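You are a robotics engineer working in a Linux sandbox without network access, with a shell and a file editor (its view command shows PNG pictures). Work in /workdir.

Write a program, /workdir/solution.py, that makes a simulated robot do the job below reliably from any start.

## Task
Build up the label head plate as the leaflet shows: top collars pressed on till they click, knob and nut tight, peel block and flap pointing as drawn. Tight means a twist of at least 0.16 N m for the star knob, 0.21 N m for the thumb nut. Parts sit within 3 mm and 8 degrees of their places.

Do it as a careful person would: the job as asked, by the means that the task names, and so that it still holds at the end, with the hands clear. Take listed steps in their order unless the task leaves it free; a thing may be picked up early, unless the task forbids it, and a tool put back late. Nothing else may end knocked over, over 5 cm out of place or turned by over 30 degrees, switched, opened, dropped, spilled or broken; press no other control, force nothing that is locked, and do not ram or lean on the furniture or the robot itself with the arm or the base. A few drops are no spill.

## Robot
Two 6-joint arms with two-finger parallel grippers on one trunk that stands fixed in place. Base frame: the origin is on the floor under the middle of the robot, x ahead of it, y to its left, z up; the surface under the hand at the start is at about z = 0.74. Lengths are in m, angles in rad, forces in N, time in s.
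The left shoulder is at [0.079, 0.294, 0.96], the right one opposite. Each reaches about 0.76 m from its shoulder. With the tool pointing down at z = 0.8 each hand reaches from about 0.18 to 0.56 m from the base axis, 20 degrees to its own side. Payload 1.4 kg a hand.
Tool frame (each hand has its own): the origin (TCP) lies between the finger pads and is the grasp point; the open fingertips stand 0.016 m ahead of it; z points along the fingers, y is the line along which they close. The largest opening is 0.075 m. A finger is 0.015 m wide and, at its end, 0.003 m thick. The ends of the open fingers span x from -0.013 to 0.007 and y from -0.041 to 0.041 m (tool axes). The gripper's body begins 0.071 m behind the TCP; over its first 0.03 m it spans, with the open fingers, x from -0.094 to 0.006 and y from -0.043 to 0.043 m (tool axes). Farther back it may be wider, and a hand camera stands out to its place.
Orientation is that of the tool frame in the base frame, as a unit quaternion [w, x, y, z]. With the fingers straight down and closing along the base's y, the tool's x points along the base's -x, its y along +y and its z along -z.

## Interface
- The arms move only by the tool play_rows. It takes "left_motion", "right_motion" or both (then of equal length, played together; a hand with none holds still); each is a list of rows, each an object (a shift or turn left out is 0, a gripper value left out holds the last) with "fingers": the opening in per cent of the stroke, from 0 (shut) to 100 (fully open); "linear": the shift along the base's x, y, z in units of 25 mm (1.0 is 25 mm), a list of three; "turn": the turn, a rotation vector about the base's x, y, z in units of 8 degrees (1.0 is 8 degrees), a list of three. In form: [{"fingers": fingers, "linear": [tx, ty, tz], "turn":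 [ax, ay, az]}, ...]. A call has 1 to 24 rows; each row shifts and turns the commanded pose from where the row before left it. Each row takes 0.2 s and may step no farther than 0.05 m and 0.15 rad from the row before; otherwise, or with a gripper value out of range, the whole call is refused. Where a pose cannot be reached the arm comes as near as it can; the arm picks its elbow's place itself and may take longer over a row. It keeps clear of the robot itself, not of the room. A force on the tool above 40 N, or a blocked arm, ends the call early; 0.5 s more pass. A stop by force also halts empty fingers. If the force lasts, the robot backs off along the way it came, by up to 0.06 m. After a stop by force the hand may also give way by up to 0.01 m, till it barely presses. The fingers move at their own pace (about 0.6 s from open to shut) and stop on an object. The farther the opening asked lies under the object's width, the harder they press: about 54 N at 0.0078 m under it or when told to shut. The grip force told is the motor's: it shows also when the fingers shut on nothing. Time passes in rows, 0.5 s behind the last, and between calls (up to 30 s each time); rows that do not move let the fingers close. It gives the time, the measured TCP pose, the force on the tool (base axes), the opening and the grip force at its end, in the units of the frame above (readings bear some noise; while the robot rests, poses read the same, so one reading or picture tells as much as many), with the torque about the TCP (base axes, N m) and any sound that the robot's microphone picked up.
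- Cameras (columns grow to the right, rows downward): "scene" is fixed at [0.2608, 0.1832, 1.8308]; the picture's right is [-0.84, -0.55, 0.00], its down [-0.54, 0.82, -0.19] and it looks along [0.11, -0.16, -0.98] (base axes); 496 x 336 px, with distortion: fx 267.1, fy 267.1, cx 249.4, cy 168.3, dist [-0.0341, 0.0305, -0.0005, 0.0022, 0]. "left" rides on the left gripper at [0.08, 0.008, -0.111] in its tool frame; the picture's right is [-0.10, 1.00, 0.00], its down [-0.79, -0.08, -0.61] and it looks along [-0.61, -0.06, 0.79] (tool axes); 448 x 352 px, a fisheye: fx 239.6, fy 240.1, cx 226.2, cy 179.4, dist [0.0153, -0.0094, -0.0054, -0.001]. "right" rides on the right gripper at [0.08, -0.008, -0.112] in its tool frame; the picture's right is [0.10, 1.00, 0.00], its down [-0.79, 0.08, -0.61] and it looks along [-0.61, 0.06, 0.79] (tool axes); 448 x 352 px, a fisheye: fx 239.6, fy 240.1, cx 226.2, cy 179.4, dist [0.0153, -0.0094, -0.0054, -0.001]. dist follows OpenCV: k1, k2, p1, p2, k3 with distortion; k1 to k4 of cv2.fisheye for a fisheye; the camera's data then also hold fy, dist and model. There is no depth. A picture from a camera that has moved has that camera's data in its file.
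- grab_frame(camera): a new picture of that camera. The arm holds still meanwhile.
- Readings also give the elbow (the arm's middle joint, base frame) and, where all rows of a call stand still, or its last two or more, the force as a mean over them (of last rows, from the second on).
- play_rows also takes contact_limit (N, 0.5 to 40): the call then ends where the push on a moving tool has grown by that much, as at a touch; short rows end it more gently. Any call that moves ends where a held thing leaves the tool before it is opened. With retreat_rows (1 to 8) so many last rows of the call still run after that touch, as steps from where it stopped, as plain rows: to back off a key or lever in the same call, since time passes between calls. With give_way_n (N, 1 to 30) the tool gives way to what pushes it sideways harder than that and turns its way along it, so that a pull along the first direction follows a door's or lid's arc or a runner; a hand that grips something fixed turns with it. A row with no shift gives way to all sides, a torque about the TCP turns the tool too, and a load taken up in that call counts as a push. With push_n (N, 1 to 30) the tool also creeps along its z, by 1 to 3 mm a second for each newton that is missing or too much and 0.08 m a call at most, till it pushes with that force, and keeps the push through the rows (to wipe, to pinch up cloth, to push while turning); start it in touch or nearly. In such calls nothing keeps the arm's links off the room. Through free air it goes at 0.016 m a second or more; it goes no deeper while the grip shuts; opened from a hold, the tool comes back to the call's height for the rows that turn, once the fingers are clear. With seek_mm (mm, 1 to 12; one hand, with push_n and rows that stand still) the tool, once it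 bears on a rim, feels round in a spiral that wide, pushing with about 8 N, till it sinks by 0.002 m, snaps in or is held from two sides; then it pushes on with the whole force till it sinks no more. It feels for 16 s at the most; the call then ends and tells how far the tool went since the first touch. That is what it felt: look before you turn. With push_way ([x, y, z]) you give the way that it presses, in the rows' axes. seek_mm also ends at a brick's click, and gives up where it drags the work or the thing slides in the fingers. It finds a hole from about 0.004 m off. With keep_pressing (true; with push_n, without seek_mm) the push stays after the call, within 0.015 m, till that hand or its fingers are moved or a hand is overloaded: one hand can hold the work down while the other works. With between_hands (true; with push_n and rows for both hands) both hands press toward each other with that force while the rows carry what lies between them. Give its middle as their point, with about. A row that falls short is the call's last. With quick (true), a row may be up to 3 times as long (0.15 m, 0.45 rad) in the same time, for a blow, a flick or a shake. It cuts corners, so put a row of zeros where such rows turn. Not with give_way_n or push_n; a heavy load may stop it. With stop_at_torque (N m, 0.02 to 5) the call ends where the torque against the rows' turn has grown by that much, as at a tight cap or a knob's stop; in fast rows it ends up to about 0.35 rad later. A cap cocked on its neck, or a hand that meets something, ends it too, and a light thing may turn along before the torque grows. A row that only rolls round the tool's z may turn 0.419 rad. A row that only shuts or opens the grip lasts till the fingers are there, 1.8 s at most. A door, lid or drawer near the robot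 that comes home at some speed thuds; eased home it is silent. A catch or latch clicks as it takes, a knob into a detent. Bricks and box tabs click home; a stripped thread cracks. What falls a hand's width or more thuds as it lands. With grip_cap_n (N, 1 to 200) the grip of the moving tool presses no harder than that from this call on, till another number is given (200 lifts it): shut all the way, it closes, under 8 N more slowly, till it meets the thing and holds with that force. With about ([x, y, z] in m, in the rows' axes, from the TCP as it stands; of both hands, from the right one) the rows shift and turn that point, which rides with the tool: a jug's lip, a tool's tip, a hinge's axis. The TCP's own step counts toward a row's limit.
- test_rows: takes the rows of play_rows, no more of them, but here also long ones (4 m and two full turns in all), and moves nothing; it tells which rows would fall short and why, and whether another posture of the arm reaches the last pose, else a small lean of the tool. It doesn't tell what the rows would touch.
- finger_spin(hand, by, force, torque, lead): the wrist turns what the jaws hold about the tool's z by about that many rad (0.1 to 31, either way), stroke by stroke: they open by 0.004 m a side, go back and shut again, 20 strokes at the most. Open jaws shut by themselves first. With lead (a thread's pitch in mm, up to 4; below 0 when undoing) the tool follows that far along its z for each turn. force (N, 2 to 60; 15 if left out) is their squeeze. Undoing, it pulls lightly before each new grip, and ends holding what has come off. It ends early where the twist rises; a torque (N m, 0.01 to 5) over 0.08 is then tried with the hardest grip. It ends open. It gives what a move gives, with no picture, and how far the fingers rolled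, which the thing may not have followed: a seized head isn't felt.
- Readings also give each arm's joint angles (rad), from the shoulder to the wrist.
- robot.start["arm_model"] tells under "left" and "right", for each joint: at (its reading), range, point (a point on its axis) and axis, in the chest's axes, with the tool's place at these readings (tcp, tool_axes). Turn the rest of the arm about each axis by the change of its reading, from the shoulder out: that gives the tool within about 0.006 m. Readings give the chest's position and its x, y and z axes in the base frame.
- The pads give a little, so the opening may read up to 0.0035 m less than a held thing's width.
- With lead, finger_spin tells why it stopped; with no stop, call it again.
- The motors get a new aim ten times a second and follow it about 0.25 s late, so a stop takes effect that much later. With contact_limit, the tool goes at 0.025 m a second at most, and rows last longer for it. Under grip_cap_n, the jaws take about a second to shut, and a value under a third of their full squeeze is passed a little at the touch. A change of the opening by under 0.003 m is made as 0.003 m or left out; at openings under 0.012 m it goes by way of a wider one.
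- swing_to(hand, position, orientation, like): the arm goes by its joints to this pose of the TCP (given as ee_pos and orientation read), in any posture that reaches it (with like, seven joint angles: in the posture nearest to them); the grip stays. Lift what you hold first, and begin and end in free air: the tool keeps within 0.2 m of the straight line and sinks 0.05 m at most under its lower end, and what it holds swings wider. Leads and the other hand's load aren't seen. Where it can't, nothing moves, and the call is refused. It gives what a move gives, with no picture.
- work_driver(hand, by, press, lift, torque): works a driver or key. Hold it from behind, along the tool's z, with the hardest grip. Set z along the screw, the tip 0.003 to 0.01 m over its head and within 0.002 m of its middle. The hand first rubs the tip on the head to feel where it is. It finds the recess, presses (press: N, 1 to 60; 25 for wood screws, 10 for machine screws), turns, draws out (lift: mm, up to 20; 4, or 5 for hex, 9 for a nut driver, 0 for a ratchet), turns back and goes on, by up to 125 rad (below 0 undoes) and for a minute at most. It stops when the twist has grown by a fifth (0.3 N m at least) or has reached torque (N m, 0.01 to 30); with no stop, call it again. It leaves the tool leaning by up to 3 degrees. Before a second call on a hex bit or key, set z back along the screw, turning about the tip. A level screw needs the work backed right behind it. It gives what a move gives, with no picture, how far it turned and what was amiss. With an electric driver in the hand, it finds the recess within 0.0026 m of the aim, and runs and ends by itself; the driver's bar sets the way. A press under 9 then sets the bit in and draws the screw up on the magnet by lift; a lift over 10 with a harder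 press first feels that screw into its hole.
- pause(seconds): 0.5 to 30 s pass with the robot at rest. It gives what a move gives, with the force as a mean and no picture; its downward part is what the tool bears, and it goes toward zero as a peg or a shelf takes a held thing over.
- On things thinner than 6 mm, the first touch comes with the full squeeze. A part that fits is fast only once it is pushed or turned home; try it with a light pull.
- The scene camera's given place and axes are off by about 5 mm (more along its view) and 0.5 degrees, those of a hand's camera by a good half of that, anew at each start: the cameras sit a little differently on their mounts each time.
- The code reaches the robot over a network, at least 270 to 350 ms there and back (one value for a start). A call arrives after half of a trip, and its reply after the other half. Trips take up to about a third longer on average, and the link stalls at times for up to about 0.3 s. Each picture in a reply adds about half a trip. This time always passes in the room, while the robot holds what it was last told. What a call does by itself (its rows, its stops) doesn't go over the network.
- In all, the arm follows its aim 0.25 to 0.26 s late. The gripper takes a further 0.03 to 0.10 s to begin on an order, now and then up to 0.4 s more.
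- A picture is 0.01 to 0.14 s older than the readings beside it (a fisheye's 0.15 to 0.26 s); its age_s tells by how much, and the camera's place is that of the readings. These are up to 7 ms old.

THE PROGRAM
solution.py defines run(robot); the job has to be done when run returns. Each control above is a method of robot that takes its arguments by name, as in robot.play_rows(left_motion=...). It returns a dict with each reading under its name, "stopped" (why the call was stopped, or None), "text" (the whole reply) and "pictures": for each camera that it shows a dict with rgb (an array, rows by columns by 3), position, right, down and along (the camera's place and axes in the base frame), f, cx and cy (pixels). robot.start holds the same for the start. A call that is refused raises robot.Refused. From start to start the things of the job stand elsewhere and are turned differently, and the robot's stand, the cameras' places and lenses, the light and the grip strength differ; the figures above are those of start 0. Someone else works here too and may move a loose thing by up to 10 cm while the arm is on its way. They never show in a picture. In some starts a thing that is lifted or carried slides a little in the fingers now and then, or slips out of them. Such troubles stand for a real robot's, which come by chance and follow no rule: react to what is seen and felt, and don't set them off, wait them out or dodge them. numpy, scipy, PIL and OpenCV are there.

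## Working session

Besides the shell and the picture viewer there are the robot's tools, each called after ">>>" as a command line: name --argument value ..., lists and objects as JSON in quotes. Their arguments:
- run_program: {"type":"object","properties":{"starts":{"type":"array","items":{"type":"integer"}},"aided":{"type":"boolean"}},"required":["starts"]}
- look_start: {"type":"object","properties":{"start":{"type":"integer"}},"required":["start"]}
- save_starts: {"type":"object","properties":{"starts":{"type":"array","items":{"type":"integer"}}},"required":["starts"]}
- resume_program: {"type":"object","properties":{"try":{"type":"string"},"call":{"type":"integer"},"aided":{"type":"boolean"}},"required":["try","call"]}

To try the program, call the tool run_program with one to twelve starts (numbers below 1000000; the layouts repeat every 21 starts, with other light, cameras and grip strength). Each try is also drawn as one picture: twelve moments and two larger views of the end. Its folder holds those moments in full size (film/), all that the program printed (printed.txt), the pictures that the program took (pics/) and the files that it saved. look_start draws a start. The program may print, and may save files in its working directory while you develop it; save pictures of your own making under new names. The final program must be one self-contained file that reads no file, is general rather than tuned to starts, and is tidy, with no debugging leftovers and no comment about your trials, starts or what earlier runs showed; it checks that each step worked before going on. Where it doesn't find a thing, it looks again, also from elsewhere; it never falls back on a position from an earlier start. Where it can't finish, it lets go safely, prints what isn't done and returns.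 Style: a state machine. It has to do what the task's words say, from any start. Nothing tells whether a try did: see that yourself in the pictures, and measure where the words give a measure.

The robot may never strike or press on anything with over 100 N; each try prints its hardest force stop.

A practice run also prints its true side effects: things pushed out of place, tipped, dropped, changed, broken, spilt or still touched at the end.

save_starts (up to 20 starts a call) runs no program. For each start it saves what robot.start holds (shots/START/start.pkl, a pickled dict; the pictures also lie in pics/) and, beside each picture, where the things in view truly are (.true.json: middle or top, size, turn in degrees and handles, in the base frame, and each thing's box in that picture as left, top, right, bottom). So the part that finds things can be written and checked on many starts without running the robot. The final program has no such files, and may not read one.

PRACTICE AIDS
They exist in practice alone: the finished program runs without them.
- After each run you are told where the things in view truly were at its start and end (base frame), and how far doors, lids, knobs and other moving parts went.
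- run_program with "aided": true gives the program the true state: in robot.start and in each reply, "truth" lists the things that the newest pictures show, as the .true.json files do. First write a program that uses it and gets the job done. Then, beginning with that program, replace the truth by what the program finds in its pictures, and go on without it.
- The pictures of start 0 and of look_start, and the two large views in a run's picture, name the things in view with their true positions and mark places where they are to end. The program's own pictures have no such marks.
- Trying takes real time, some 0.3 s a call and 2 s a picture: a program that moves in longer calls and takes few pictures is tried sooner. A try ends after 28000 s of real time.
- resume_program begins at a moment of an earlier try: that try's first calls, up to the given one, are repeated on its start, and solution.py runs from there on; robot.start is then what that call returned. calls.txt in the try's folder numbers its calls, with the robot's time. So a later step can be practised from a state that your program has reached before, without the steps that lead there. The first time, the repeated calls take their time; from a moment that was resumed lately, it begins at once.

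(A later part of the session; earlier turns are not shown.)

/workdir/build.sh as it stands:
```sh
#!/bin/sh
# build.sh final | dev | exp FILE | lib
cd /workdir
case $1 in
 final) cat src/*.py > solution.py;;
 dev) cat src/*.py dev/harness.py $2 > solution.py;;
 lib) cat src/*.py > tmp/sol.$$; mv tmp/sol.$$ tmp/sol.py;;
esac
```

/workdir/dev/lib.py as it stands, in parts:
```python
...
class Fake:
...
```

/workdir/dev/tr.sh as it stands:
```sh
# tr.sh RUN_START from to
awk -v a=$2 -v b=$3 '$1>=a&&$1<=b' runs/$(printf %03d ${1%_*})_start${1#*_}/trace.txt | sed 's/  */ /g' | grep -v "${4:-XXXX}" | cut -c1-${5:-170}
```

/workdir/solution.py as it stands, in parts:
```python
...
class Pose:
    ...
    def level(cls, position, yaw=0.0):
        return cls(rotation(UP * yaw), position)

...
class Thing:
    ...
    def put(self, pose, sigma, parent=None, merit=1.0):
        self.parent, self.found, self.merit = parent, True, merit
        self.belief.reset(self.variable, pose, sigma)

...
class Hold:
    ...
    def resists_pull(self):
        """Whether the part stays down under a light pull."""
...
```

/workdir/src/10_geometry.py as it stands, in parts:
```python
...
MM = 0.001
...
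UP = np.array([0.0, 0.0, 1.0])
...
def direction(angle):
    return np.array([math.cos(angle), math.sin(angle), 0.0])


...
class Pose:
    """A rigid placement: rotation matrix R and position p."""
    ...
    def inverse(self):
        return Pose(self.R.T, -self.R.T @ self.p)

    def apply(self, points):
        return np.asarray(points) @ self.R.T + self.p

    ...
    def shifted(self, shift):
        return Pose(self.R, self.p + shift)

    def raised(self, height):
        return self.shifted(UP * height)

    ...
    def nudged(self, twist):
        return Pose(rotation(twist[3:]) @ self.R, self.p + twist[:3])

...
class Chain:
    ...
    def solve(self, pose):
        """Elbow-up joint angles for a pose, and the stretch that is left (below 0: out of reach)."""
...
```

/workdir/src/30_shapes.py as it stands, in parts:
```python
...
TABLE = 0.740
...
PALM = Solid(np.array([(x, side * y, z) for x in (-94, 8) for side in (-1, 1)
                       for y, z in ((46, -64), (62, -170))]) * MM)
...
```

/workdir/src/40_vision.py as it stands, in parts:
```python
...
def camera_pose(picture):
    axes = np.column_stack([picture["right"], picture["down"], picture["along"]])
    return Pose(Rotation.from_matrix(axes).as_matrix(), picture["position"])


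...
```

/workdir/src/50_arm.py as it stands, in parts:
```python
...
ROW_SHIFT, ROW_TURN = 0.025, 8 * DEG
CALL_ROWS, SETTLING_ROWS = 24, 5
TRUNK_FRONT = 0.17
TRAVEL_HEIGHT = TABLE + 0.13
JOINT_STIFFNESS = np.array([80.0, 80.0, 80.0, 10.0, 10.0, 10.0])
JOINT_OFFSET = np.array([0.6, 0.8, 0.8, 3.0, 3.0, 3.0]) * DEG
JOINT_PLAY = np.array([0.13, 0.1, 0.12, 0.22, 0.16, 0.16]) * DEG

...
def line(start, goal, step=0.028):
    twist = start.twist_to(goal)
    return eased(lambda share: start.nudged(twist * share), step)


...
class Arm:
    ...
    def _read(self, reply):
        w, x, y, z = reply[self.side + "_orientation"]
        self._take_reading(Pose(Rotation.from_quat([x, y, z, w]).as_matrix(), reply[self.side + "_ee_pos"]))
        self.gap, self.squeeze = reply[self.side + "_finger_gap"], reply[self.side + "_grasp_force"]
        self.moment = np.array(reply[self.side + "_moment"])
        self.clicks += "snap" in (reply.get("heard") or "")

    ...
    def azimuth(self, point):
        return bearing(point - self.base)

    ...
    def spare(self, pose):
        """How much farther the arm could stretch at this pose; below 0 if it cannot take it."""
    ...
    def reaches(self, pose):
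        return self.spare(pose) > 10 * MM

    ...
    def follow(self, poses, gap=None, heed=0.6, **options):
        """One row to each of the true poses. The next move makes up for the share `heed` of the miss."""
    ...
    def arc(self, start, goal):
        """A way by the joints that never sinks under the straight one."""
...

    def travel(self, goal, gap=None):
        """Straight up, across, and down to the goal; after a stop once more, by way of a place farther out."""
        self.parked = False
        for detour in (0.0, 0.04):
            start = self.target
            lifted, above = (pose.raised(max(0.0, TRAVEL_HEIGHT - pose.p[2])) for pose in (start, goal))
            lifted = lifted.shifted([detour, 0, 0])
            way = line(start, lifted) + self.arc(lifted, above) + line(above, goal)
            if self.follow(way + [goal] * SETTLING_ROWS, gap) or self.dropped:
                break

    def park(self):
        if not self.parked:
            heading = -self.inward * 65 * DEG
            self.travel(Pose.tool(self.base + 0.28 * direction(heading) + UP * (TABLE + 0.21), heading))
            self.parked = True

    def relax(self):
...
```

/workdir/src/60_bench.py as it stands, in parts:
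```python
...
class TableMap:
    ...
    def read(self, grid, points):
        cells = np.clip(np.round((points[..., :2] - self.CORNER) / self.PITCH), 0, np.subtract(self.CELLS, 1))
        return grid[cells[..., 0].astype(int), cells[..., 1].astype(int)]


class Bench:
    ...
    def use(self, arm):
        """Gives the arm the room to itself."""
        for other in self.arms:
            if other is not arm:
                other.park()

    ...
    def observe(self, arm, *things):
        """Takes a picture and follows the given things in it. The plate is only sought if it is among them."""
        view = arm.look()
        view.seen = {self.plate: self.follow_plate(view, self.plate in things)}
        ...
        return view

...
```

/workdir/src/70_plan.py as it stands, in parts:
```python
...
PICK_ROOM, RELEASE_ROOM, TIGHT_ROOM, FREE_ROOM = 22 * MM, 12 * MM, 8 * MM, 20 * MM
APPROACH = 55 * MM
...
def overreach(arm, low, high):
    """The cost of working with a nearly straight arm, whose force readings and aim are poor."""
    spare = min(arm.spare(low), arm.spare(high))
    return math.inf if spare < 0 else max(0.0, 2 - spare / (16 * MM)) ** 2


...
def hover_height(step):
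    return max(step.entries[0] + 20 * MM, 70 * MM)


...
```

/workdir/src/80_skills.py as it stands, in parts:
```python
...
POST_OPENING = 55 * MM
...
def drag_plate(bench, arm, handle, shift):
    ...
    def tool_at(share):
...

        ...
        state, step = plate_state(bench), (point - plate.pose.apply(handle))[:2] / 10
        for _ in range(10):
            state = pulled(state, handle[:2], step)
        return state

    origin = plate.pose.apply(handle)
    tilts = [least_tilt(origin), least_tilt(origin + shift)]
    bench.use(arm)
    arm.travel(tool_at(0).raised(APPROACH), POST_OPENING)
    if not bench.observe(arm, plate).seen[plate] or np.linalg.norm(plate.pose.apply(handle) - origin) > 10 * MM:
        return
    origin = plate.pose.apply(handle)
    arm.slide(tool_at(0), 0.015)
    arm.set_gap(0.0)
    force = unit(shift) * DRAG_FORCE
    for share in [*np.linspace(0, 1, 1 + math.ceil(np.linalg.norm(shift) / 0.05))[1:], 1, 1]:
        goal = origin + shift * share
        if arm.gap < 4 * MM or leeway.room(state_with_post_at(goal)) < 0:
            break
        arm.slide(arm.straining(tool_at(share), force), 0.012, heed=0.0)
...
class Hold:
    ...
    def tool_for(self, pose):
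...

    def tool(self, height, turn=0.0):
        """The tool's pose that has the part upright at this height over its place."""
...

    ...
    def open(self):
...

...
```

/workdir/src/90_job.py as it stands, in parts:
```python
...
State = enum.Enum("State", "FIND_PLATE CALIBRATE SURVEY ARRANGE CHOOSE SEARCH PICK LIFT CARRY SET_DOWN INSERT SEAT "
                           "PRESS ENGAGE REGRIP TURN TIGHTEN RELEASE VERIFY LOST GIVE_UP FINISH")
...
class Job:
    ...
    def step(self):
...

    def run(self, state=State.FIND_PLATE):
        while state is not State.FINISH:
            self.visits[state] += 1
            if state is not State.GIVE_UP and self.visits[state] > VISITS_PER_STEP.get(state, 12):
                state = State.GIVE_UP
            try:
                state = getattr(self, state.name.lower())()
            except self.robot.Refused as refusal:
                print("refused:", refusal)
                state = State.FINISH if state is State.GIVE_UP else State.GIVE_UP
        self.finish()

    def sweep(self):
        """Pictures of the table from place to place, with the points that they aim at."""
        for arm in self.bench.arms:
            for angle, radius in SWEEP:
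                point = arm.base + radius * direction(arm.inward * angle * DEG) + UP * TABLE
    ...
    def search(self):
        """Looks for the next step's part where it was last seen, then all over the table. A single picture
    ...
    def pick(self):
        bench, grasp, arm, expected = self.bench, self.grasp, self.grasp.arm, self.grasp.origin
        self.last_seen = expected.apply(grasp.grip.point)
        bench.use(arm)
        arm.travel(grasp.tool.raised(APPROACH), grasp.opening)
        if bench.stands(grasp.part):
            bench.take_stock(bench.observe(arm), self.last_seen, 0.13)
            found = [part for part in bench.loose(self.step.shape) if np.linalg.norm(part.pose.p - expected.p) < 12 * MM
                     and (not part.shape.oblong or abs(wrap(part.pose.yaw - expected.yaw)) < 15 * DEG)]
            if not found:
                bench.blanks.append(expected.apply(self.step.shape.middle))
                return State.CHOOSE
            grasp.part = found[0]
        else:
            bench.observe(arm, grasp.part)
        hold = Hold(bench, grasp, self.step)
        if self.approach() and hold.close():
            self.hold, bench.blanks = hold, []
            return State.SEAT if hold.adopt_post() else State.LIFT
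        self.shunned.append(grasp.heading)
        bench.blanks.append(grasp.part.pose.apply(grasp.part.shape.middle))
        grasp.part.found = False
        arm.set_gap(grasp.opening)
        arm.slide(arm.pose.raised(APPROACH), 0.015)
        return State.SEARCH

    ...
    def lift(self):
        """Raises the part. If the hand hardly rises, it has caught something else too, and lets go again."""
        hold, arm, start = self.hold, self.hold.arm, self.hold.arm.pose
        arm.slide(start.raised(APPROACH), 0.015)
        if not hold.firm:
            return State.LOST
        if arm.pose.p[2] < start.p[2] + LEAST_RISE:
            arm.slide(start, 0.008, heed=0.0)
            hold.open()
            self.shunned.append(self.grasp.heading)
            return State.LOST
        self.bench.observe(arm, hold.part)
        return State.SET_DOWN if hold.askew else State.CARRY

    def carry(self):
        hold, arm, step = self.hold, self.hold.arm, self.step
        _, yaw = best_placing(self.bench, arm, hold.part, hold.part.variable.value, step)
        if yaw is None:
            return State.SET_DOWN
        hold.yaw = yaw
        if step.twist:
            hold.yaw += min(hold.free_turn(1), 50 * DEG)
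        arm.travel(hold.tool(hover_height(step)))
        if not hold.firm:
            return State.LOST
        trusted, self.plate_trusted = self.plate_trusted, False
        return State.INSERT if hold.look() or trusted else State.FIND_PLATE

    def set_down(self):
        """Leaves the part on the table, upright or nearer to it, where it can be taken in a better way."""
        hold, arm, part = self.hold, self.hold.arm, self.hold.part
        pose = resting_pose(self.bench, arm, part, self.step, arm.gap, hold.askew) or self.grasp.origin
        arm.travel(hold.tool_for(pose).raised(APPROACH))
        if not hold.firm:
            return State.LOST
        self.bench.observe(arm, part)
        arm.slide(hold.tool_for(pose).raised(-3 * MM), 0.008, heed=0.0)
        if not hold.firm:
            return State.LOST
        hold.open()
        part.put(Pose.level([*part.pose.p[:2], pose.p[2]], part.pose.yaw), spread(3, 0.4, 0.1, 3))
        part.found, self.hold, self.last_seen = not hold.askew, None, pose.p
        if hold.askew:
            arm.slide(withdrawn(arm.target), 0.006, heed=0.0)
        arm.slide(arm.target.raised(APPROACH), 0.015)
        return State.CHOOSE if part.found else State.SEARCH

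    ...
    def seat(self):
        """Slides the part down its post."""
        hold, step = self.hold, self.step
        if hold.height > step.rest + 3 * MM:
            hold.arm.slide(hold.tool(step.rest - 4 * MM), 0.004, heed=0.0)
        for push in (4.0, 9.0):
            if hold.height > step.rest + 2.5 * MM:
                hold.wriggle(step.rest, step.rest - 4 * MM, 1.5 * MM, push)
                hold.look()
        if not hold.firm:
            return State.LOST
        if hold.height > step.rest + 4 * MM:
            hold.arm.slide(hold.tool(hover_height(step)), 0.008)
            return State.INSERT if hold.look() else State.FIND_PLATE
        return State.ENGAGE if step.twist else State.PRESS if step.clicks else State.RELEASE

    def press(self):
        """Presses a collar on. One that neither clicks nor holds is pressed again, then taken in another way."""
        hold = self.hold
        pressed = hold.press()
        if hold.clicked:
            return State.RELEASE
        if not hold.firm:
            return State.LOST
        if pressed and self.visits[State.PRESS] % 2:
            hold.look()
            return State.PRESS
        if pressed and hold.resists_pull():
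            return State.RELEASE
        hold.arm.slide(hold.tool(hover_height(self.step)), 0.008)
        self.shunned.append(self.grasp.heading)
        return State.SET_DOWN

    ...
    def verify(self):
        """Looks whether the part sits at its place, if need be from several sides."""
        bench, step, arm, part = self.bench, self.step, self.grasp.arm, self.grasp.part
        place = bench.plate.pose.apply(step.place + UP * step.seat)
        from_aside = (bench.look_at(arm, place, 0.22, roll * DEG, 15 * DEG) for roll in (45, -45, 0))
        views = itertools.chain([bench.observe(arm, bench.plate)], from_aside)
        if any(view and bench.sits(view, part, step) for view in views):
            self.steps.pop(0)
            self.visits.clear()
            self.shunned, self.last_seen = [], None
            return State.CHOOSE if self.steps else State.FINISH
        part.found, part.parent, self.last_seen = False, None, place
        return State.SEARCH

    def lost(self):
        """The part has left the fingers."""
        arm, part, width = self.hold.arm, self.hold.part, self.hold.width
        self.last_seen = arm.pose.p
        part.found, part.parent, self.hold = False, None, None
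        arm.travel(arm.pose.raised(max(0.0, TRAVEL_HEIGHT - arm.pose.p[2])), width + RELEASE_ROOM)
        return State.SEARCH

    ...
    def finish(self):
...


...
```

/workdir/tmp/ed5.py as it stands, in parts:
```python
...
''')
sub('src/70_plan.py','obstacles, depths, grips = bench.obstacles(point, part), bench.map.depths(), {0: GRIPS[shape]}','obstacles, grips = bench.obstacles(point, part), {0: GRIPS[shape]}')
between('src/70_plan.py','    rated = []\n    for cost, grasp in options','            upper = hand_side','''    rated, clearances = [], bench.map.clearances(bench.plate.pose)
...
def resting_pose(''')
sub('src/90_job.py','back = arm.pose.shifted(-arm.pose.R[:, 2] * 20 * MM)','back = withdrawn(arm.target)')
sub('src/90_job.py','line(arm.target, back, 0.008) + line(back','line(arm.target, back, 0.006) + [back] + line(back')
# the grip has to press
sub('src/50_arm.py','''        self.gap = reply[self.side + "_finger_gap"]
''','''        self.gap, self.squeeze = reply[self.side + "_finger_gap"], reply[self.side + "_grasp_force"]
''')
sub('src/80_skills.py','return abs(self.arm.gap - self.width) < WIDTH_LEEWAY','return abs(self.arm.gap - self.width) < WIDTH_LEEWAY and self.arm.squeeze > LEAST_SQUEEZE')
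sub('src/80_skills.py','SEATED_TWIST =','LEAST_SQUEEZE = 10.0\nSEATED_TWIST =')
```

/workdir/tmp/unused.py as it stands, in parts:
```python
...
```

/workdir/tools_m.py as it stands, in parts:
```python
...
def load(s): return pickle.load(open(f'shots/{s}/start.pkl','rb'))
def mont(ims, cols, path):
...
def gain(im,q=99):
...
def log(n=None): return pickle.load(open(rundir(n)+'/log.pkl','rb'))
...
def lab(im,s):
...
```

```bash
cd /workdir && python dev/sum.py 45 | cut -c1-900; awk '/^ *[0-9]+ +[0-9]+ [A-Z_]+ /{st=$0} /STOPPED/{print substr(st,1,85) " || " substr($0,1,130)}' runs/045_start45/trace.txt | head -24; for s in 45 57 58 59; do echo $s snaps $(grep -c "heard snap" runs/045_start$s/trace.txt) other: $(grep "heard" runs/045_start$s/trace.txt | grep -vc snap) tw: $(grep " tighten " runs/045_start$s/trace.txt | awk '{print $4}'); done
```

```text
045_start45 [find_plate5 calibrate2 arrange5 !141:stopped in row 13 (left hand): the arm was blocked; the comm !144:stopped in row 24 (left hand): the arm was blocked; the comm] flat @212[lift] flat @238[lift] flat @267[pick2 search lift] guide@329[lift] guide@358[lift carry3 !371:stopped in row 6 (left hand): the force on the tool passed i !372:stopped in row 2 (left hand): the force on the tool passed i find_plate2 !376:stopped in row 3 (left hand): the force on the tool passed i !377:stopped in row 2 (left hand): the force on the tool passed i !380:stopped in row 3 (left hand): the force on the tool passed i !381:stopped in row 3 (left hand): the force on the tool passed i !386:stopped in row 4 (left hand): the force on the tool passed i !387:stopped in row 2 (left hand): the force on the tool passed i insert6 seat4 !391:short row 1 (row 1: the arm would meet the other arm; short  !39
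045_start57 [find_plate5 calibrate2 arrange5 !165:stopped in row 11 (left hand): the arm was blocked; the comm !168:stopped in row 18 (left hand): the arm was blocked; the comm !171:stopped in row 17 (left hand): the arm was blocked; the comm] flat @215[lift] flat @241[lift] flat @268[lift] guide@299[lift] guide@331[lift] guide@360[pick2 lift] clip-@397[lift] clip-@431[lift] clip-@465[lift] drive@501[lift] clamp@539[lift] star @565[lift turn12] peel @697[lift] thumb@728[lift insert2 turn12] flap@871[lift]
045_start58 [find_plate6 calibrate2 arrange6] flat @231[lift] flat @254[lift] flat @276[lift] guide@302[lift] guide@323[lift] guide@347[lift] clip-@369[pick2 lift2 carry3 insert9 seat3 find_plate set_down] clip-@481[lift] clip-@512[lift] drive@543[lift] clamp@581[lift] star @612[lift turn13 tighten2] peel @752[pick2 lift insert7] thumb@834[lift turn12] flap@969[lift insert2]
045_start59 [find_plate4 calibrate2 arrange4] flat @176[lift] flat @201[lift] flat @224[lift] guide@245[lift] guide@270[lift] guide@294[lift] clip-@318[lift insert2] clip-@353[lift] clip-@384[lift] drive@414[lift] clamp@453[lift] star @480[lift turn12] peel @614[lift] thumb@644[lift turn12] flap@783[lift]
 129  298 ARRANGE flat collar 3  ||  141  332   STOPPED stopped in row 13 (left hand): the arm was blocked; the commanded pose is now the measured one
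 129  298 ARRANGE flat collar 3  ||  144  339   STOPPED stopped in row 24 (left hand): the arm was blocked; the commanded pose is now the measured one
 370  814 CARRY guide roller 1  ||  371  817   STOPPED stopped in row 6 (left hand): the force on the tool passed its limit at 40 N (the readings are from after the 
 370  814 CARRY guide roller 1  ||  372  818   STOPPED stopped in row 2 (left hand): the force on the tool passed its limit at 40 N (the readings are from after the 
 375  818 FIND_PLATE guide roller 1  ||  376  821   STOPPED stopped in row 3 (left hand): the force on the tool passed its limit at 40 N (the readings are from after the 
 375  818 FIND_PLATE guide roller 1  ||  377  823   STOPPED stopped in row 2 (left hand): the force on the tool passed its limit at 40 N (the readings are from after the 
 375  818 FIND_PLATE guide roller 1  ||  380  825   STOPPED stopped in row 3 (left hand): the force on the tool passed its limit at 40 N (the readings are from after the 
 375  818 FIND_PLATE guide roller 1  ||  381  827   STOPPED stopped in row 3 (left hand): the force on the tool passed its limit at 40 N (the readings are from after the 
 385  835 CARRY guide roller 2  ||  386  838   STOPPED stopped in row 4 (left hand): the force on the tool passed its limit at 40 N (the readings are from after the 
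 385  835 CARRY guide roller 2  ||  387  839   STOPPED stopped in row 2 (left hand): the force on the tool passed its limit at 40 N (the readings are from after the 
 389  839 SEAT guide roller 1  ||  391  847   STOPPED short row 1 (row 1: the arm would meet the other arm; short by 0.006 m and 0.017 rad)
 389  839 SEAT guide roller 1  ||  392  848   STOPPED short row 1 (row 1: the arm would meet the other arm; short by 0.041 m and 0.087 rad)
 389  839 SEAT guide roller 1  ||  395  851   STOPPED short row 1 (row 1: the arm would meet the other arm; short by 0.04 m and 0.087 rad)
 389  839 SEAT guide roller 1  ||  398  853   STOPPED short row 3 (row 3: the arm would meet the other arm; short by 0.003 m and 0.017 rad)
 400  853 SEAT guide roller 2  ||  401  857   STOPPED short row 9 (row 9: the arm would meet the other arm; short by 0.003 m and 0.0 rad)
 400  853 SEAT guide roller 2  ||  402  858   STOPPED short row 1 (row 1: the arm would meet the other arm; short by 0.045 m and 0.105 rad)
 400  853 SEAT guide roller 2  ||  405  861   STOPPED short row 1 (row 1: the arm would meet the other arm; short by 0.044 m and 0.105 rad)
 400  853 SEAT guide roller 2  ||  408  863   STOPPED short row 3 (row 3: the arm would meet the other arm; short by 0.004 m and 0.017 rad)
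 410  863 SEAT guide roller 3  ||  411  867   STOPPED short row 8 (row 8: the arm would meet the other arm; short by 0.004 m and 0.0 rad)
 410  863 SEAT guide roller 3  ||  412  868   STOPPED short row 1 (row 1: the arm would meet the other arm; short by 0.041 m and 0.087 rad)
 410  863 SEAT guide roller 3  ||  415  870   STOPPED short row 1 (row 1: the arm would meet the other arm; short by 0.04 m and 0.087 rad)
 410  863 SEAT guide roller 3  ||  418  873   STOPPED short row 2 (row 2: the arm would meet the other arm; short by 0.003 m and 0.0 rad)
45 snaps 3 other: 0 tw: 0.69 0.45
57 snaps 3 other: 0 tw: 0.6 0.54
58 snaps 3 other: 0 tw: 0.09 0.69 0.52
59 snaps 3 other: 0 tw: 0.58 0.52
```

```bash
cd /workdir && sh dev/tr.sh 45_45 352 392 'stock' 150 | head -50; python - <<'E'
import tools_m as M, numpy as np
np.set_printoptions(precision=3,suppress=True,linewidth=170)
L=M.log('45_45')
for i in list(range(358,374))+[376,386,391,392]:
    n,k,r=L[i]
    if n=='play_rows': print(i,list(k)[0][:5],len(list(k.values())[0]),'L',np.array(r['left_ee_pos']),np.array(r['left_ft_force']),'R',np.array(r['right_ee_pos']),np.round(r['left_joint angles'],2))
print(L[371][2]['text'][:400])
E
```

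```text
 352 777 see l plate T n125 q0.98 s0.7 err[-12.4 -6.3 0. ] yaw0.3 lean0/0 | guide T n45 q0.78 s0.2 c0.9/n45 q0.78 s0.1 c0.9 err[-12.1 -6.5 -0.1] yaw-0
 352 777 hover at[-1.6 -0.7 58.8] lean0.4 yaw0.0 gap21.8 F[-1.6 2.7 0. ] M0.01
 353 783 wriggle at[-0.2 -0.4 45.6] lean0.0 yaw-0.0 gap21.8 F[ 1.8 -0.1 0.2] M-0.02
 353 783 SEAT guide roller 1 
 354 787 RELEASE guide roller 1 
 356 792 VERIFY guide roller 1 
 358 792 see l plate T n141(146) q1.00 s1.3 err[-12.4 -6.3 0.1] yaw0.3 lean0/0
 358 792 sits True n38 q0.70 s0.4 c0.4 share 0.51 z-0.5 err[-11.9 -6.8 0. ] yaw-0.0 lean0/0
 358 792 CHOOSE guide roller 1 
 358 792 PICK guide roller 1 left tilt8 roll0 swing-0 [526.8 94. 744. ]
 361 798 see l plate F n25(72) q0.92 s2.8 err[-12.4 -6.3 0.1] yaw0.3 lean0/0
 364 804 see l plate F n14(66) q0.79 s2.1 err[-12.5 -6.3 0.1] yaw0.2 lean0/0 | guide T n75 q0.78 s1.0 c0.7/n75 q0.84 s1.2 c0.6 err[-6.9 -7.1 -0. ] yaw
 366 807 see l plate F n38(64) q0.42 s2.3 err[-12.5 -6.3 0.1] yaw0.2 lean0/0 | guide T n75 q0.88 s1.3 c0.8 err[-7.2 -7.1 -0.1] yaw-0.0 lean0/0
 368 811 close True gap21.8 [ 1.6 0. 10.9]
 368 811 LIFT guide roller 1 
 370 814 see l plate F n15(68) q1.00 s3.0 err[-12.5 -6.3 0.1] yaw0.2 lean0/0 | guide T n49 q0.88 s0.3 c0.9 err[-5. -8.1 0.8] yaw0.0 lean0/0
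 370 814 CARRY guide roller 1 
 371 817 STOPPED stopped in row 6 (left hand): the force on the tool passed its limit at 40 N (the readings are from after the stop); the commanded po
 372 818 STOPPED stopped in row 2 (left hand): the force on the tool passed its limit at 40 N (the readings are from after the stop); the commanded po
 375 818 see l plate F n0(69) q0.00 s0.0/n71(81) q0.61 s3.0 err[-12.5 -6.3 0.1] yaw0.2 lean0/0 | guide T n49 q0.92 s0.2 c0.8 err[ 2.6 -12.3 4.5] yaw-0
 375 818 FIND_PLATE guide roller 1 
 376 821 STOPPED stopped in row 3 (left hand): the force on the tool passed its limit at 40 N (the readings are from after the stop); the commanded po
 377 823 STOPPED stopped in row 2 (left hand): the force on the tool passed its limit at 40 N (the readings are from after the stop); the commanded po
 379 823 see l plate F n2(72) q0.00 s0.0/n74(81) q0.54 s4.0 err[-12.5 -6.3 0.1] yaw0.2 lean0/0
 380 825 STOPPED stopped in row 3 (left hand): the force on the tool passed its limit at 40 N (the readings are from after the stop); the commanded po
 381 827 STOPPED stopped in row 3 (left hand): the force on the tool passed its limit at 40 N (the readings are from after the stop); the commanded po
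 385 835 see r plate T n96(102) q1.00 s1.0 err[-12.4 -6.2 0.1] yaw0.2 lean0/0
 385 835 CARRY guide roller 2 
 386 838 STOPPED stopped in row 4 (left hand): the force on the tool passed its limit at 40 N (the readings are from after the stop); the commanded po
 387 839 STOPPED stopped in row 2 (left hand): the force on the tool passed its limit at 40 N (the readings are from after the stop); the commanded po
 389 839 see l plate F n5(75) q0.00 s0.0/n75(84) q0.55 s3.9 err[-12.4 -6.2 0.1] yaw0.2 lean0/0 | guide T n49 q0.85 s0.3 c0.9 err[ 1.2 -11.4 3.9] yaw0.
 389 839 INSERT guide roller 1 
 389 839 SEAT guide roller 1 
 391 847 STOPPED short row 1 (row 1: the arm would meet the other arm; short by 0.006 m and 0.017 rad)
 392 848 STOPPED short row 1 (row 1: the arm would meet the other arm; short by 0.041 m and 0.087 rad)
 392 848 wriggle at[-37.3 188.4 29.2] lean3.1 yaw26.3 gap21.8 F[ 3.4 -1.5 -0.4] M-0.01
359 left_ 17 L [0.532 0.09  0.823] [ 5.4 -2.8 -0.4] R [ 0.183 -0.55   0.954] [0.42 1.13 0.   0.7  1.1  1.59 0.02]
362 left_ 9 L [0.541 0.088 0.799] [ 3.2 -1.8  0.3] R [ 0.183 -0.55   0.954] [0.42 1.16 0.   0.73 1.02 1.59 0.02]
365 left_ 9 L [0.543 0.087 0.78 ] [-3.3  2.   0.5] R [ 0.183 -0.55   0.954] [0.42 1.18 0.   0.78 0.95 1.59 0.02]
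367 left_ 7 L [0.541 0.088 0.774] [-5.4  1.7 -0.4] R [ 0.183 -0.55   0.954] [0.42 1.2  0.   0.77 0.95 1.59 0.02]
368 left_ 2 L [0.542 0.088 0.774] [ 3.9 -2.1  1.6] R [ 0.183 -0.55   0.954] [0.42 1.2  0.   0.77 0.95 1.59 0.02]
369 left_ 10 L [0.543 0.088 0.826] [-4.7  2.1 -1.1] R [ 0.183 -0.55   0.954] [0.42 1.17 0.   0.61 1.13 1.59 0.02]
371 left_ 22 L [0.547 0.074 0.856] [ 7.2 -3.5 -1.5] R [ 0.183 -0.55   0.954] [0.44 1.2  0.   0.44 1.22 1.59 0.02]
372 left_ 22 L [0.534 0.083 0.837] [ 5.4 -2.1 -0.5] R [ 0.183 -0.55   0.954] [0.43 1.21 0.   0.5  1.24 1.59 0.02]
376 left_ 20 L [0.538 0.079 0.836] [-0.6  1.2 -2.9] R [ 0.183 -0.55   0.954] [0.44 1.22 0.   0.48 1.23 1.58 0.02]
386 left_ 23 L [0.541 0.081 0.833] [-1.7  1.1  0. ] R [ 0.429 -0.083  0.905] [0.43 1.23 0.   0.47 1.23 1.58 0.01]
391 left_ 24 L [0.469 0.049 0.815] [ 2.9 -1.7 -1.1] R [ 0.429 -0.083  0.905] [ 0.55  0.95  0.    1.09  0.93  1.57 -0.03]
392 left_ 22 L [0.469 0.049 0.815] [ 3.4 -1.5 -0.4] R [ 0.429 -0.083  0.905] [ 0.55  0.95  0.    1.09  0.93  1.57 -0.03]
t: 816.8
left_ee_pos: [0.5474, 0.0738, 0.8564]
left_orientation: [0.136, 0.204, 0.969, -0.024]
left_ft_force: [7.2, -3.5, -1.5]
left_moment: [-0.1, 0.01, 0.03]
left_finger_gap: 0.0218
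left_grasp_force: 50.8
left_joint angles: [0.436, 1.196, 0.0, 0.445, 1.223, 1.587, 0.021]
left_elbow: [0.3009, 0.1878, 1.057]
right_ee_pos: [0.1832, -0.5501, 0.9543]
right_orientation: [-0.004, 0.56, 0.829, 0.0]
righ
```

```bash
cd /workdir && cat > tmp/q.py <<'E'
import os; os.environ["BARE"]="1"
exec(open('dev/lib.py').read())
import json
L=M.log('45_45'); b=Bench(Fake(L[0][2])); a=b.arms[1]
for i in (369,371,372,376,377,380,381,386,387):
    a._read(L[i][2]); j,sp=a.chain.solve(a.reading); print(i,'stretch left %.1f mm'%(sp*1e3), a.reading.p, 'palm front x %.3f'%a.reading.apply(PALM.corners)[:,0].max())
# the least stretch left after any call, and force stops, over all traced runs
for d in sorted(glob.glob('runs/03[69]_*')+glob.glob('runs/04[25]_*')):
    L=pickle.load(open(d+'/log.pkl','rb')); b=Bench(Fake(L[0][2])); lo=1; 
    for n,k,r in L:
        if n!='play_rows': continue
        a=b.arms['left_motion' in k]; rows=k[a.side+'_motion']; aim=a.aim if False else a.reading
        for row in rows:
            aim=aim.nudged(np.r_[np.array(row['linear'])*ROW_SHIFT,np.array(row['turn'])*ROW_TURN]); lo=min(lo,a.chain.solve(aim)[1])
        w,x,y,z=r[a.side+'_orientation']; a.reading=Pose(Rotation.from_quat([x,y,z,w]).as_matrix(),r[a.side+'_ee_pos'])
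    print(d[5:],'%.0f'%(lo*1e3),end='; ')
print()
L=M.log('45_45'); b=Bench(Fake(L[0][2])); a=b.arms[1]; o=[]
for f in sorted(glob.glob('runs/044_start45/pics/*left.json'),key=lambda f:int(os.path.basename(f).split('_')[0])):
    sp=a.chain.solve(camera_pose(json.load(open(f)))@a.nominal_mount.inverse())[1]
    if sp<.02: o.append('%s:%.0f'%(os.path.basename(f)[:3],sp*1e3))
print(' '.join(o))
ims=[M.lab(M.gain(np.asarray(list(L[i][2]['pictures'].values())[0]['rgb']))[::-1,::-1].copy(),i) for i in (370,375,379,385)]
M.mont(ims,4,'tmp/a.png')
E
python tmp/q.py; sh dev/tr.sh 45_45 392 470 'stock|STOPPED|see' 120 | head -40
```

```text
369 stretch left 8.4 mm [0.54 0.09 0.83] palm front x 0.631
371 stretch left 2.9 mm [0.55 0.07 0.86] palm front x 0.632
372 stretch left 4.4 mm [0.53 0.08 0.84] palm front x 0.625
376 stretch left 3.7 mm [0.54 0.08 0.84] palm front x 0.628
377 stretch left 3.1 mm [0.53 0.08 0.82] palm front x 0.626
380 stretch left 3.3 mm [0.53 0.08 0.82] palm front x 0.627
381 stretch left 3.8 mm [0.54 0.08 0.81] palm front x 0.628
386 stretch left 3.6 mm [0.54 0.08 0.83] palm front x 0.631
387 stretch left 3.6 mm [0.53 0.09 0.81] palm front x 0.625
036_start27 -0; 036_start28 8; 036_start30 2; 036_start31 -1; 036_start32 0; 036_start34 0; 036_start35 0; 036_start75 6; 039_start21 2; 039_start22 4; 039_start25 2; 039_start29 -2; 039_start36 3; 039_start37 1; 039_start38 2; 039_start40 0; 042_start41 2; 042_start42 -1; 042_start46 0; 042_start61 0; 045_start45 -0; 045_start57 2; 045_start58 -0; 045_start59 2; 
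270:20 271:19 279:13 280:13 401:5 402:5 404:3 405:5 406:5 408:5 409:4 411:4 412:4 423:3 424:3 425:3 428:3 429:3 432:3 433:4 434:4 435:4 438:4 439:4 443:3 444:3 447:3 448:3 451:3 452:3 454:15 455:15 457:20 458:20 477:16 478:16 486:6 487:7 488:6 489:7 492:3 493:4 494:3 664:5 665:5 666:5 667:5 669:5 670:5 671:4 673:4 674:4 675:4 682:5 683:5 686:5 688:5 689:5 690:5 693:5 694:4 695:5 696:5 699:6 700:5 701:6 702:6 705:5 706:5 707:6 708:6 711:4 712:4 713:4 716:4 717:4
 392 848 STOPPED short row 1 (row 1: the arm would meet the other arm; short by 0.041 m and 0.087 rad)
 392 848 wriggle at[-37.3 188.4 29.2] lean3.1 yaw26.3 gap21.8 F[ 3.4 -1.5 -0.4] M-0.01
 394 848 see l plate F n60(112) q0.85 s1.4/n103(125) q0.56 s1.6 err[-12.4 -6.2 0.1] yaw0.2 lean0/0 | guide T n49 q0.85 s
 395 851 STOPPED short row 1 (row 1: the arm would meet the other arm; short by 0.04 m and 0.087 rad)
 395 851 wriggle at[-37.3 188.4 29.2] lean3.1 yaw26.3 gap21.8 F[ 3.7 -1. -1. ] M0.02
 397 851 see l plate T n59(112) q0.92 s1.4 err[-12.5 -6.3 0.1] yaw0.2 lean0/0 | guide T n49 q0.92 s0.2 c0.9 err[-11.4 -6
 398 853 STOPPED short row 3 (row 3: the arm would meet the other arm; short by 0.003 m and 0.017 rad)
 400 853 see l plate T n59(112) q0.93 s0.6 err[-12.5 -6.3 0.1] yaw0.2 lean0/0 | guide T n49 q0.87 s0.2 c1.1 err[-11.4 -6
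 400 853 INSERT guide roller 2 
 400 853 SEAT guide roller 2 
 401 857 STOPPED short row 9 (row 9: the arm would meet the other arm; short by 0.003 m and 0.0 rad)
 402 858 STOPPED short row 1 (row 1: the arm would meet the other arm; short by 0.045 m and 0.105 rad)
 402 858 wriggle at[-38. 189. 28.3] lean3.1 yaw26.5 gap21.8 F[ 2.8 -2. -0.5] M0.00
 404 858 see l plate F n62(112) q0.85 s0.6/n101(125) q0.60 s1.3 err[-12.5 -6.3 0.1] yaw0.2 lean0/0 | guide T n49 q0.87 s
 405 861 STOPPED short row 1 (row 1: the arm would meet the other arm; short by 0.044 m and 0.105 rad)
 405 861 wriggle at[-38. 188.9 28.3] lean3.1 yaw26.5 gap21.8 F[ 2.9 -2.6 -0.9] M0.05
 407 861 see l plate T n62(112) q0.87 s0.5 err[-12.5 -6.2 0.1] yaw0.2 lean0/0 | guide T n49 q0.85 s0.1 c1.1 err[-11.4 -6
 408 863 STOPPED short row 3 (row 3: the arm would meet the other arm; short by 0.004 m and 0.017 rad)
 410 863 see l plate T n59(112) q0.93 s0.6 err[-12.5 -6.2 0.1] yaw0.2 lean0/0 | guide T n49 q0.82 s0.1 c1.0 err[-11.5 -6
 410 863 INSERT guide roller 3 
 410 863 SEAT guide roller 3 
 411 867 STOPPED short row 8 (row 8: the arm would meet the other arm; short by 0.004 m and 0.0 rad)
 412 868 STOPPED short row 1 (row 1: the arm would meet the other arm; short by 0.041 m and 0.087 rad)
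 412 868 wriggle at[-38.3 188.4 28.3] lean3.1 yaw26.2 gap21.8 F[ 4. -1.3 -0.5] M0.01
 414 868 see l plate T n62(115) q0.87 s0.6 err[-12.5 -6.2 0.1] yaw0.2 lean0/0 | guide T n49 q0.84 s0.1 c0.9 err[-11.3 -7
 415 870 STOPPED short row 1 (row 1: the arm would meet the other arm; short by 0.04 m and 0.087 rad)
 415 870 wriggle at[-38.3 188.4 28.2] lean3.2 yaw26.3 gap21.8 F[ 3.2 -2. -0.4] M-0.02
 417 870 see l plate F n65(115) q0.83 s0.4/n101(128) q0.51 s1.2 err[-12.5 -6.2 0.1] yaw0.2 lean0/0 | guide T n49 q0.84 s
 418 873 STOPPED short row 2 (row 2: the arm would meet the other arm; short by 0.003 m and 0.0 rad)
 420 873 see l plate F n68(115) q0.85 s0.4/n100(127) q0.66 s1.2 err[-12.5 -6.2 0.1] yaw0.2 lean0/0 | guide T n49 q0.86 s
 420 873 FIND_PLATE guide roller 2 
 425 887 see l plate T n114 q0.98 s0.7 err[-12.5 -6.2 0.1] yaw0.2 lean0/0
 425 887 CARRY guide roller 3 
 428 892 see l plate T n125(133) q0.99 s0.9 err[-12.5 -6.3 0.1] yaw0.2 lean0/0 | guide T n49 q0.79 s0.1 c0.9/n49 q0.79 s
 428 892 INSERT guide roller 4 
 431 896 see l plate T n118(122) q0.98 s0.8 err[-12.5 -6.3 0.1] yaw0.2 lean0/0 | guide T n49 q0.78 s0.1 c0.8/n49 q0.75 s
 434 900 see l plate T n112(118) q0.96 s0.4 err[-12.5 -6.3 0.1] yaw0.2 lean0/0 | guide T n49 q0.81 s0.1 c0.7 err[-11.9 -
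 434 900 hover at[-0.1 1. 61.3] lean0.2 yaw0.3 gap21.8 F[0.3 1.2 1.2] M0.01
 436 908 wriggle at[-0.4 -3. 51.5] lean0.2 yaw0.0 gap21.8 F[0.3 0.5 4. ] M-0.03
 436 908 touches at[-0.3 -3. 51.8] lean0.2 yaw0.0 gap21.8 F[0.3 0.5 4. ] M-0.03
```

View /workdir/tmp/a.png

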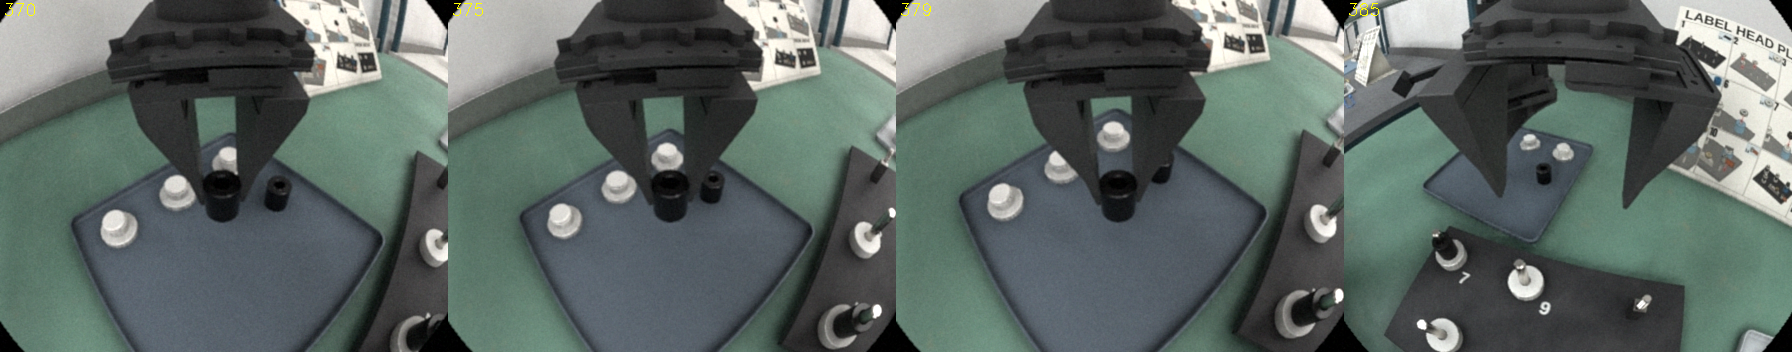

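```bash
cd /workdir && cat tools_e.py | head -20; python - <<'E'
import re
def sub(f,a,b):
    s=open(f).read(); assert s.count(a)==1,(f,a,s.count(a)); open(f,'w').write(s.replace(a,b))
sub('src/50_arm.py','TRAVEL_HEIGHT = TABLE + 0.13\n','TRAVEL_HEIGHT = TABLE + 0.13\nLEAST_STRETCH, TRAVEL_STRETCH = 10 * MM, 20 * MM\nARRIVED = 30 * MM\n')
sub('src/50_arm.py','return self.spare(pose) > 10 * MM','return self.spare(pose) > LEAST_STRETCH')
sub('src/50_arm.py','''    def travel(self, goal, gap=None):
        """Straight up, across, and down to the goal; after a stop once more, by way of a place farther out."""
        self.parked = False
        for detour in (0.0, 0.04):
            start = self.target
            lifted, above = (pose.raised(max(0.0, TRAVEL_HEIGHT - pose.p[2])) for pose in (start, goal))
            lifted = lifted.shifted([detour, 0, 0])
            way = line(start, lifted) + self.arc(lifted, above) + line(above, goal)
            if self.follow(way + [goal] * SETTLING_ROWS, gap) or self.dropped:
                break
''','''    def aloft(self, pose):
        """The pose at the height for travel, drawn in to keep the elbow bent: a straight arm misreads forces."""
        pose = pose.raised(max(0.0, TRAVEL_HEIGHT - pose.p[2]))
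        _, stretch = self.chain.solve(self.stand.value.inverse() @ pose)
        return pose.shifted(direction(self.azimuth(pose.p)) * min(0.0, stretch - TRAVEL_STRETCH))

    def travel(self, goal, gap=None):
        """Up, across, and down to the goal; after a stop once more, by way of a place farther from the trunk.
        Tells whether the tool has arrived."""
        self.parked = False
        for detour in (0.0, 0.04):
            start = self.target
            lifted, above = self.aloft(start.shifted([detour, 0, 0])), self.aloft(goal)
            way = line(start, lifted, 0.02) + self.arc(lifted, above) + line(above, goal, 0.02)
            if self.follow(way + [goal] * SETTLING_ROWS, gap) or self.dropped:
                break
        return np.linalg.norm(self.pose.p - goal.p) < ARRIVED
''')
sub('src/50_arm.py','''            self.travel(Pose.tool(self.base + 0.28 * direction(heading) + UP * (TABLE + 0.21), heading))
            self.parked = True
''','''            self.parked = self.travel(Pose.tool(self.base + 0.28 * direction(heading) + UP * (TABLE + 0.21), heading))
''')
sub('src/70_plan.py','''    return math.inf if spare < 0 else max(0.0, 2 - spare / (16 * MM)) ** 2
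''','''    return math.inf if spare < 0 else max(0.0, 2 - spare / (16 * MM)) ** 2 + max(0.0, LEAST_STRETCH - spare) / MM
''')
sub('src/80_skills.py','''    arm.travel(tool_at(0).raised(APPROACH), POST_OPENING)
    if not bench.observe(arm, plate).seen[plate] or np.linalg.norm(plate.pose.apply(handle) - origin) > 10 * MM:
        return
''','''    if (not arm.travel(tool_at(0).raised(APPROACH), POST_OPENING) or not bench.observe(arm, plate).seen[plate]
            or np.linalg.norm(plate.pose.apply(handle) - origin) > 10 * MM):
        return
''')
sub('src/90_job.py','''        arm.travel(grasp.tool.raised(APPROACH), grasp.opening)
        if bench.stands''','''        if not arm.travel(grasp.tool.raised(APPROACH), grasp.opening):
            self.shunned.append(grasp.heading)
            return State.CHOOSE
        if bench.stands''')
sub('src/90_job.py','''        arm.travel(hold.tool(hover_height(step)))
        if not hold.firm:
            return State.LOST
''','''        self.bench.use(arm)
        arrived = arm.travel(hold.tool(hover_height(step)))
        if not hold.firm:
            return State.LOST
        if not arrived:
            return State.CARRY if self.visits[State.CARRY] % 2 else State.SET_DOWN
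''')
sub('src/90_job.py','''        arm.travel(hold.tool_for(pose).raised(APPROACH))
        if not hold.firm:
            return State.LOST
''','''        self.bench.use(arm)
        arrived = arm.travel(hold.tool_for(pose).raised(APPROACH))
        if not hold.firm:
            return State.LOST
        if not arrived:
            return State.SET_DOWN
''')
sub('src/90_job.py','arm.travel(arm.pose.raised(max(0.0, TRAVEL_HEIGHT - arm.pose.p[2])), width + RELEASE_ROOM)','arm.travel(arm.aloft(arm.pose), width + RELEASE_ROOM)')
E
awk 'length>120' src/*.py; python tmp/unused.py; cat dev/mkres.py
```

```text
def sub(f,a,b,n=1):
    f='/workdir/'+f; s=open(f).read(); assert a in s,(f,a); open(f,'w').write(s.replace(a,b,n))
def between(f,a,b,new):
    """replace from the start of a up to (not including) b"""
    f='/workdir/'+f; s=open(f).read(); i=s.index(a); j=len(s) if b is None else s.index(b,i+len(a)); open(f,'w').write(s[:i]+new+s[j:])
set()
"""mkres.py RUN_START CALL STATE [extra file] -> dev/e_x.py, solution.py"""
import sys,pickle,base64,os
sys.path[:0]=['/workdir']; import tools_m as M
S=pickle.load(open(M.rundir(sys.argv[1])+'/snaps.pkl','rb')); k=(int(sys.argv[2]),sys.argv[3])
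open('/workdir/dev/e_x.py','w').write('RESUME = (%d, %r)\n'%(k[0],base64.b64encode(S[k]))+(open(sys.argv[4]).read() if len(sys.argv)>4 else ''))
os.system('/workdir/build.sh dev dev/e_x.py')
```

```bash
cd /workdir && echo "STOP_AT = 6" > tmp/stop.py && python dev/mkres.py 45_45 370 CARRY tmp/stop.py && tail -c 30 solution.py
```

```text
uyaIpSh+j/fZNjd')
STOP_AT = 6
```

>>> resume_program --try "045_start45" --call 370 --aided true

```text
start 45: the program ran to its end; ended at 1176 s after 190 calls; force stops 0; side effects: none; picture: runs/046_start45/film.png
truly, at the start (base frame, m): label head plate middle [0.388, -0.161, 0.774], turned -6.0 degrees; flat collar middle [0.457, 0.153, 0.75], turned -80.0 degrees; guide roller middle [0.524, 0.165, 0.757], turned -80.0 degrees; flat collar middle [0.468, 0.088, 0.75], turned -80.0 degrees; guide roller middle [0.535, 0.1, 0.757], turned -80.0 degrees; flat collar middle [0.479, 0.023, 0.75], turned -80.0 degrees; guide roller middle [0.546, 0.035, 0.757], turned -80.0 degrees; drive roller middle [0.309, -0.345, 0.761], turned -90.0 degrees; clamp disc middle [0.308, -0.411, 0.748], turned -90.0 degrees; peel block middle [0.377, -0.381, 0.753], turned -90.0 degrees; wipe-down flap middle [0.443, -0.373, 0.757], turned -90.0 degrees; clip-on collar middle [0.591, 0.176, 0.753], turned 10.0 degrees; clip-on collar middle [0.602, 0.111, 0.753], turned 10.0 degrees; clip-on collar middle [0.613, 0.046, 0.753], turned 10.0 degrees; star knob middle [0.308, -0.473, 0.753], turned 0.0 degrees; thumb nut middle [0.44, -0.478, 0.752], turned 0.0 degrees
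truly, at the end (base frame, m): label head plate middle [0.369, -0.093, 0.774], turned -71.0 degrees; flat collar middle [0.373, 0.034, 0.761], turned -117.0 degrees; guide roller middle [0.373, 0.034, 0.78], turned -76.0 degrees; flat collar middle [0.304, -0.033, 0.761], turned -121.0 degrees; guide roller middle [0.304, -0.033, 0.78], turned -116.0 degrees; flat collar middle [0.406, -0.057, 0.761], turned -160.0 degrees; guide roller middle [0.405, -0.057, 0.78], turned -124.0 degrees; drive roller middle [0.308, -0.354, 0.761], turned -90.0 degrees; clamp disc middle [0.308, -0.419, 0.748], turned -90.0 degrees; peel block middle [0.376, -0.389, 0.753], turned -90.0 degrees; wipe-down flap middle [0.442, -0.381, 0.757], turned -90.0 degrees; clip-on collar middle [0.373, 0.034, 0.803], turned -19.0 degrees; clip-on collar middle [0.304, -0.033, 0.803], turned -21.0 degrees; clip-on collar middle [0.405, -0.057, 0.803], turned -12.0 degrees; star knob middle [0.307, -0.481, 0.753], turned 0.0 degrees; thumb nut middle [0.439, -0.486, 0.752], turned 0.0 degrees
not done: drive roller, clamp disc, star knob, peel block, thumb nut, flap
calls 191 pics 92 t 1175.5 real 349
```

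```bash
cd /workdir && python dev/sum.py 46 | cut -c1-400; python - <<'E'
def sub(f,a,b):
    s=open(f).read(); assert s.count(a)==1,(f,a,s.count(a)); open(f,'w').write(s.replace(a,b))
f='src/90_job.py'
sub(f,'''        self.finish()

''','''        self.finish()

    def report(self, news):
        print(f"{self.step.shape.name}: {news}")

''')
sub(f,'''        if hold.clicked:
            return State.RELEASE
''','''        if hold.clicked:
            self.report("clicked")
            return State.RELEASE
''')
sub(f,'''        if pressed and hold.resists_pull():
            return''','''        if pressed and hold.resists_pull():
            self.report("no click heard, but it holds")
            return''')
sub(f,'''+ 2.5 * MM:
                return State.RELEASE
''','''+ 2.5 * MM:
                self.report(f"tight at {twist:.2f} N m")
                return State.RELEASE
''')
sub(f,'''        part.found, part.parent, self.last_seen = False, None, place
''','''        self.report("not seen at its place")
        part.found, part.parent, self.last_seen = False, None, place
''')
sub(f,'''        """The part has left the fingers."""
''','''        """Forgets where the part is, and clears the view for the search."""
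        self.report("lost from the fingers")
''')
sub(f,'''        self.shunned.append(grasp.heading)
        bench.blanks.append(grasp.part.pose''','''        self.report("not where the fingers sought it")
        self.shunned.append(grasp.heading)
        bench.blanks.append(grasp.part.pose''')
sub(f,'''        hold.open()
        part.put(Pose.level([*part''','''        hold.open()
        self.report("set down, to be taken anew")
        part.put(Pose.level([*part''')
E
export OMP_NUM_THREADS=1 OPENBLAS_NUM_THREADS=1; (timeout 560 python dev/t_plan2.py 0 20 $(seq 0 19) > tmp/p0b.txt 2>&1 &) ; timeout 560 python dev/t_plan2.py 1 20 $(seq 0 19) > tmp/p1b.txt 2>&1; sleep 8; for k in 0 1; do diff <(sed 's/ [0-9]*+[0-9]* s$//' tmp/p$k.txt) <(sed 's/ [0-9]*+[0-9]* s$//' tmp/p${k}b.txt) | grep '^[<>]'; done; grep -c -E "FAIL|NOGRASP|Error" tmp/p0b.txt tmp/p1b.txt; wc -l tmp/p?b.txt; ./build.sh final; python -m py_compile solution.py; awk 'length>120' solution.py; python tmp/unused.py; cp solution.py tmp/final_047.py; cp -r src src_bak_047
```

```text
046_start45 guide@385[lift] clip-@415[lift] clip-@448[lift] clip-@483[lift insert6]
< 8 143.8 r0.24>31.4 l0.09>13.7 | l8 l8 l0 l8 l16 l16 l28 l28 l33 r8 r8 r8 r8 r16 r33
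> 8 143.8 r0.24>31.4 l0.09>13.7 | l8 l8 l0 l16 l16 l16 l28 l28 l33 r8 r8 r8 r8 r16 r33
< 11 24.4 r0.09>21.2 r0.27>5.4 | l0 l0 l16 l16 l16 l22 l28 l28 l33 r0 r0 r8 r0 r33 r33
> 11 24.4 r0.09>21.2 r0.27>5.4 | l0 l0 l16 l16 l16 l22 l28 l28 l33 r0 r0 r8 r0 r33 r28
< 15 18.4 r0.09>42.7 r0.21>3.8 | l0 l8 r16 l0 l16 l28 l8 l22 l38 r0 r0 r0 r0 r8 r0
> 15 18.4 r0.09>42.7 r0.21>3.8 | l0 l8 r16 l0 l16 l28 l16 l22 l38 r0 r0 r0 r0 r8 r0
< 0 42.7 l0.15>1.3 | l0 l0 l0 l0 l0 l8 l0 l8 l16 r0 r0 r0 r0 r22 r33
> 0 42.7 l0.15>1.3 | l0 l0 l0 l0 l0 l8 l0 l8 l16 r0 r0 r0 r8 r22 r33
< 11 18.6 r0.09>19.4 r0.27>2.0 | l0 l0 l8 l0 l8 l8 l22 l22 l28 r0 r0 r0 r0 r22 r0
> 11 18.6 r0.09>19.4 r0.27>2.0 | l0 l0 l8 l0 l8 l8 l22 l22 l28 r0 r0 r0 r0 r22 r8
tmp/p0b.txt:0
tmp/p1b.txt:0
  21 tmp/p0b.txt
  21 tmp/p1b.txt
  42 total
set()
```

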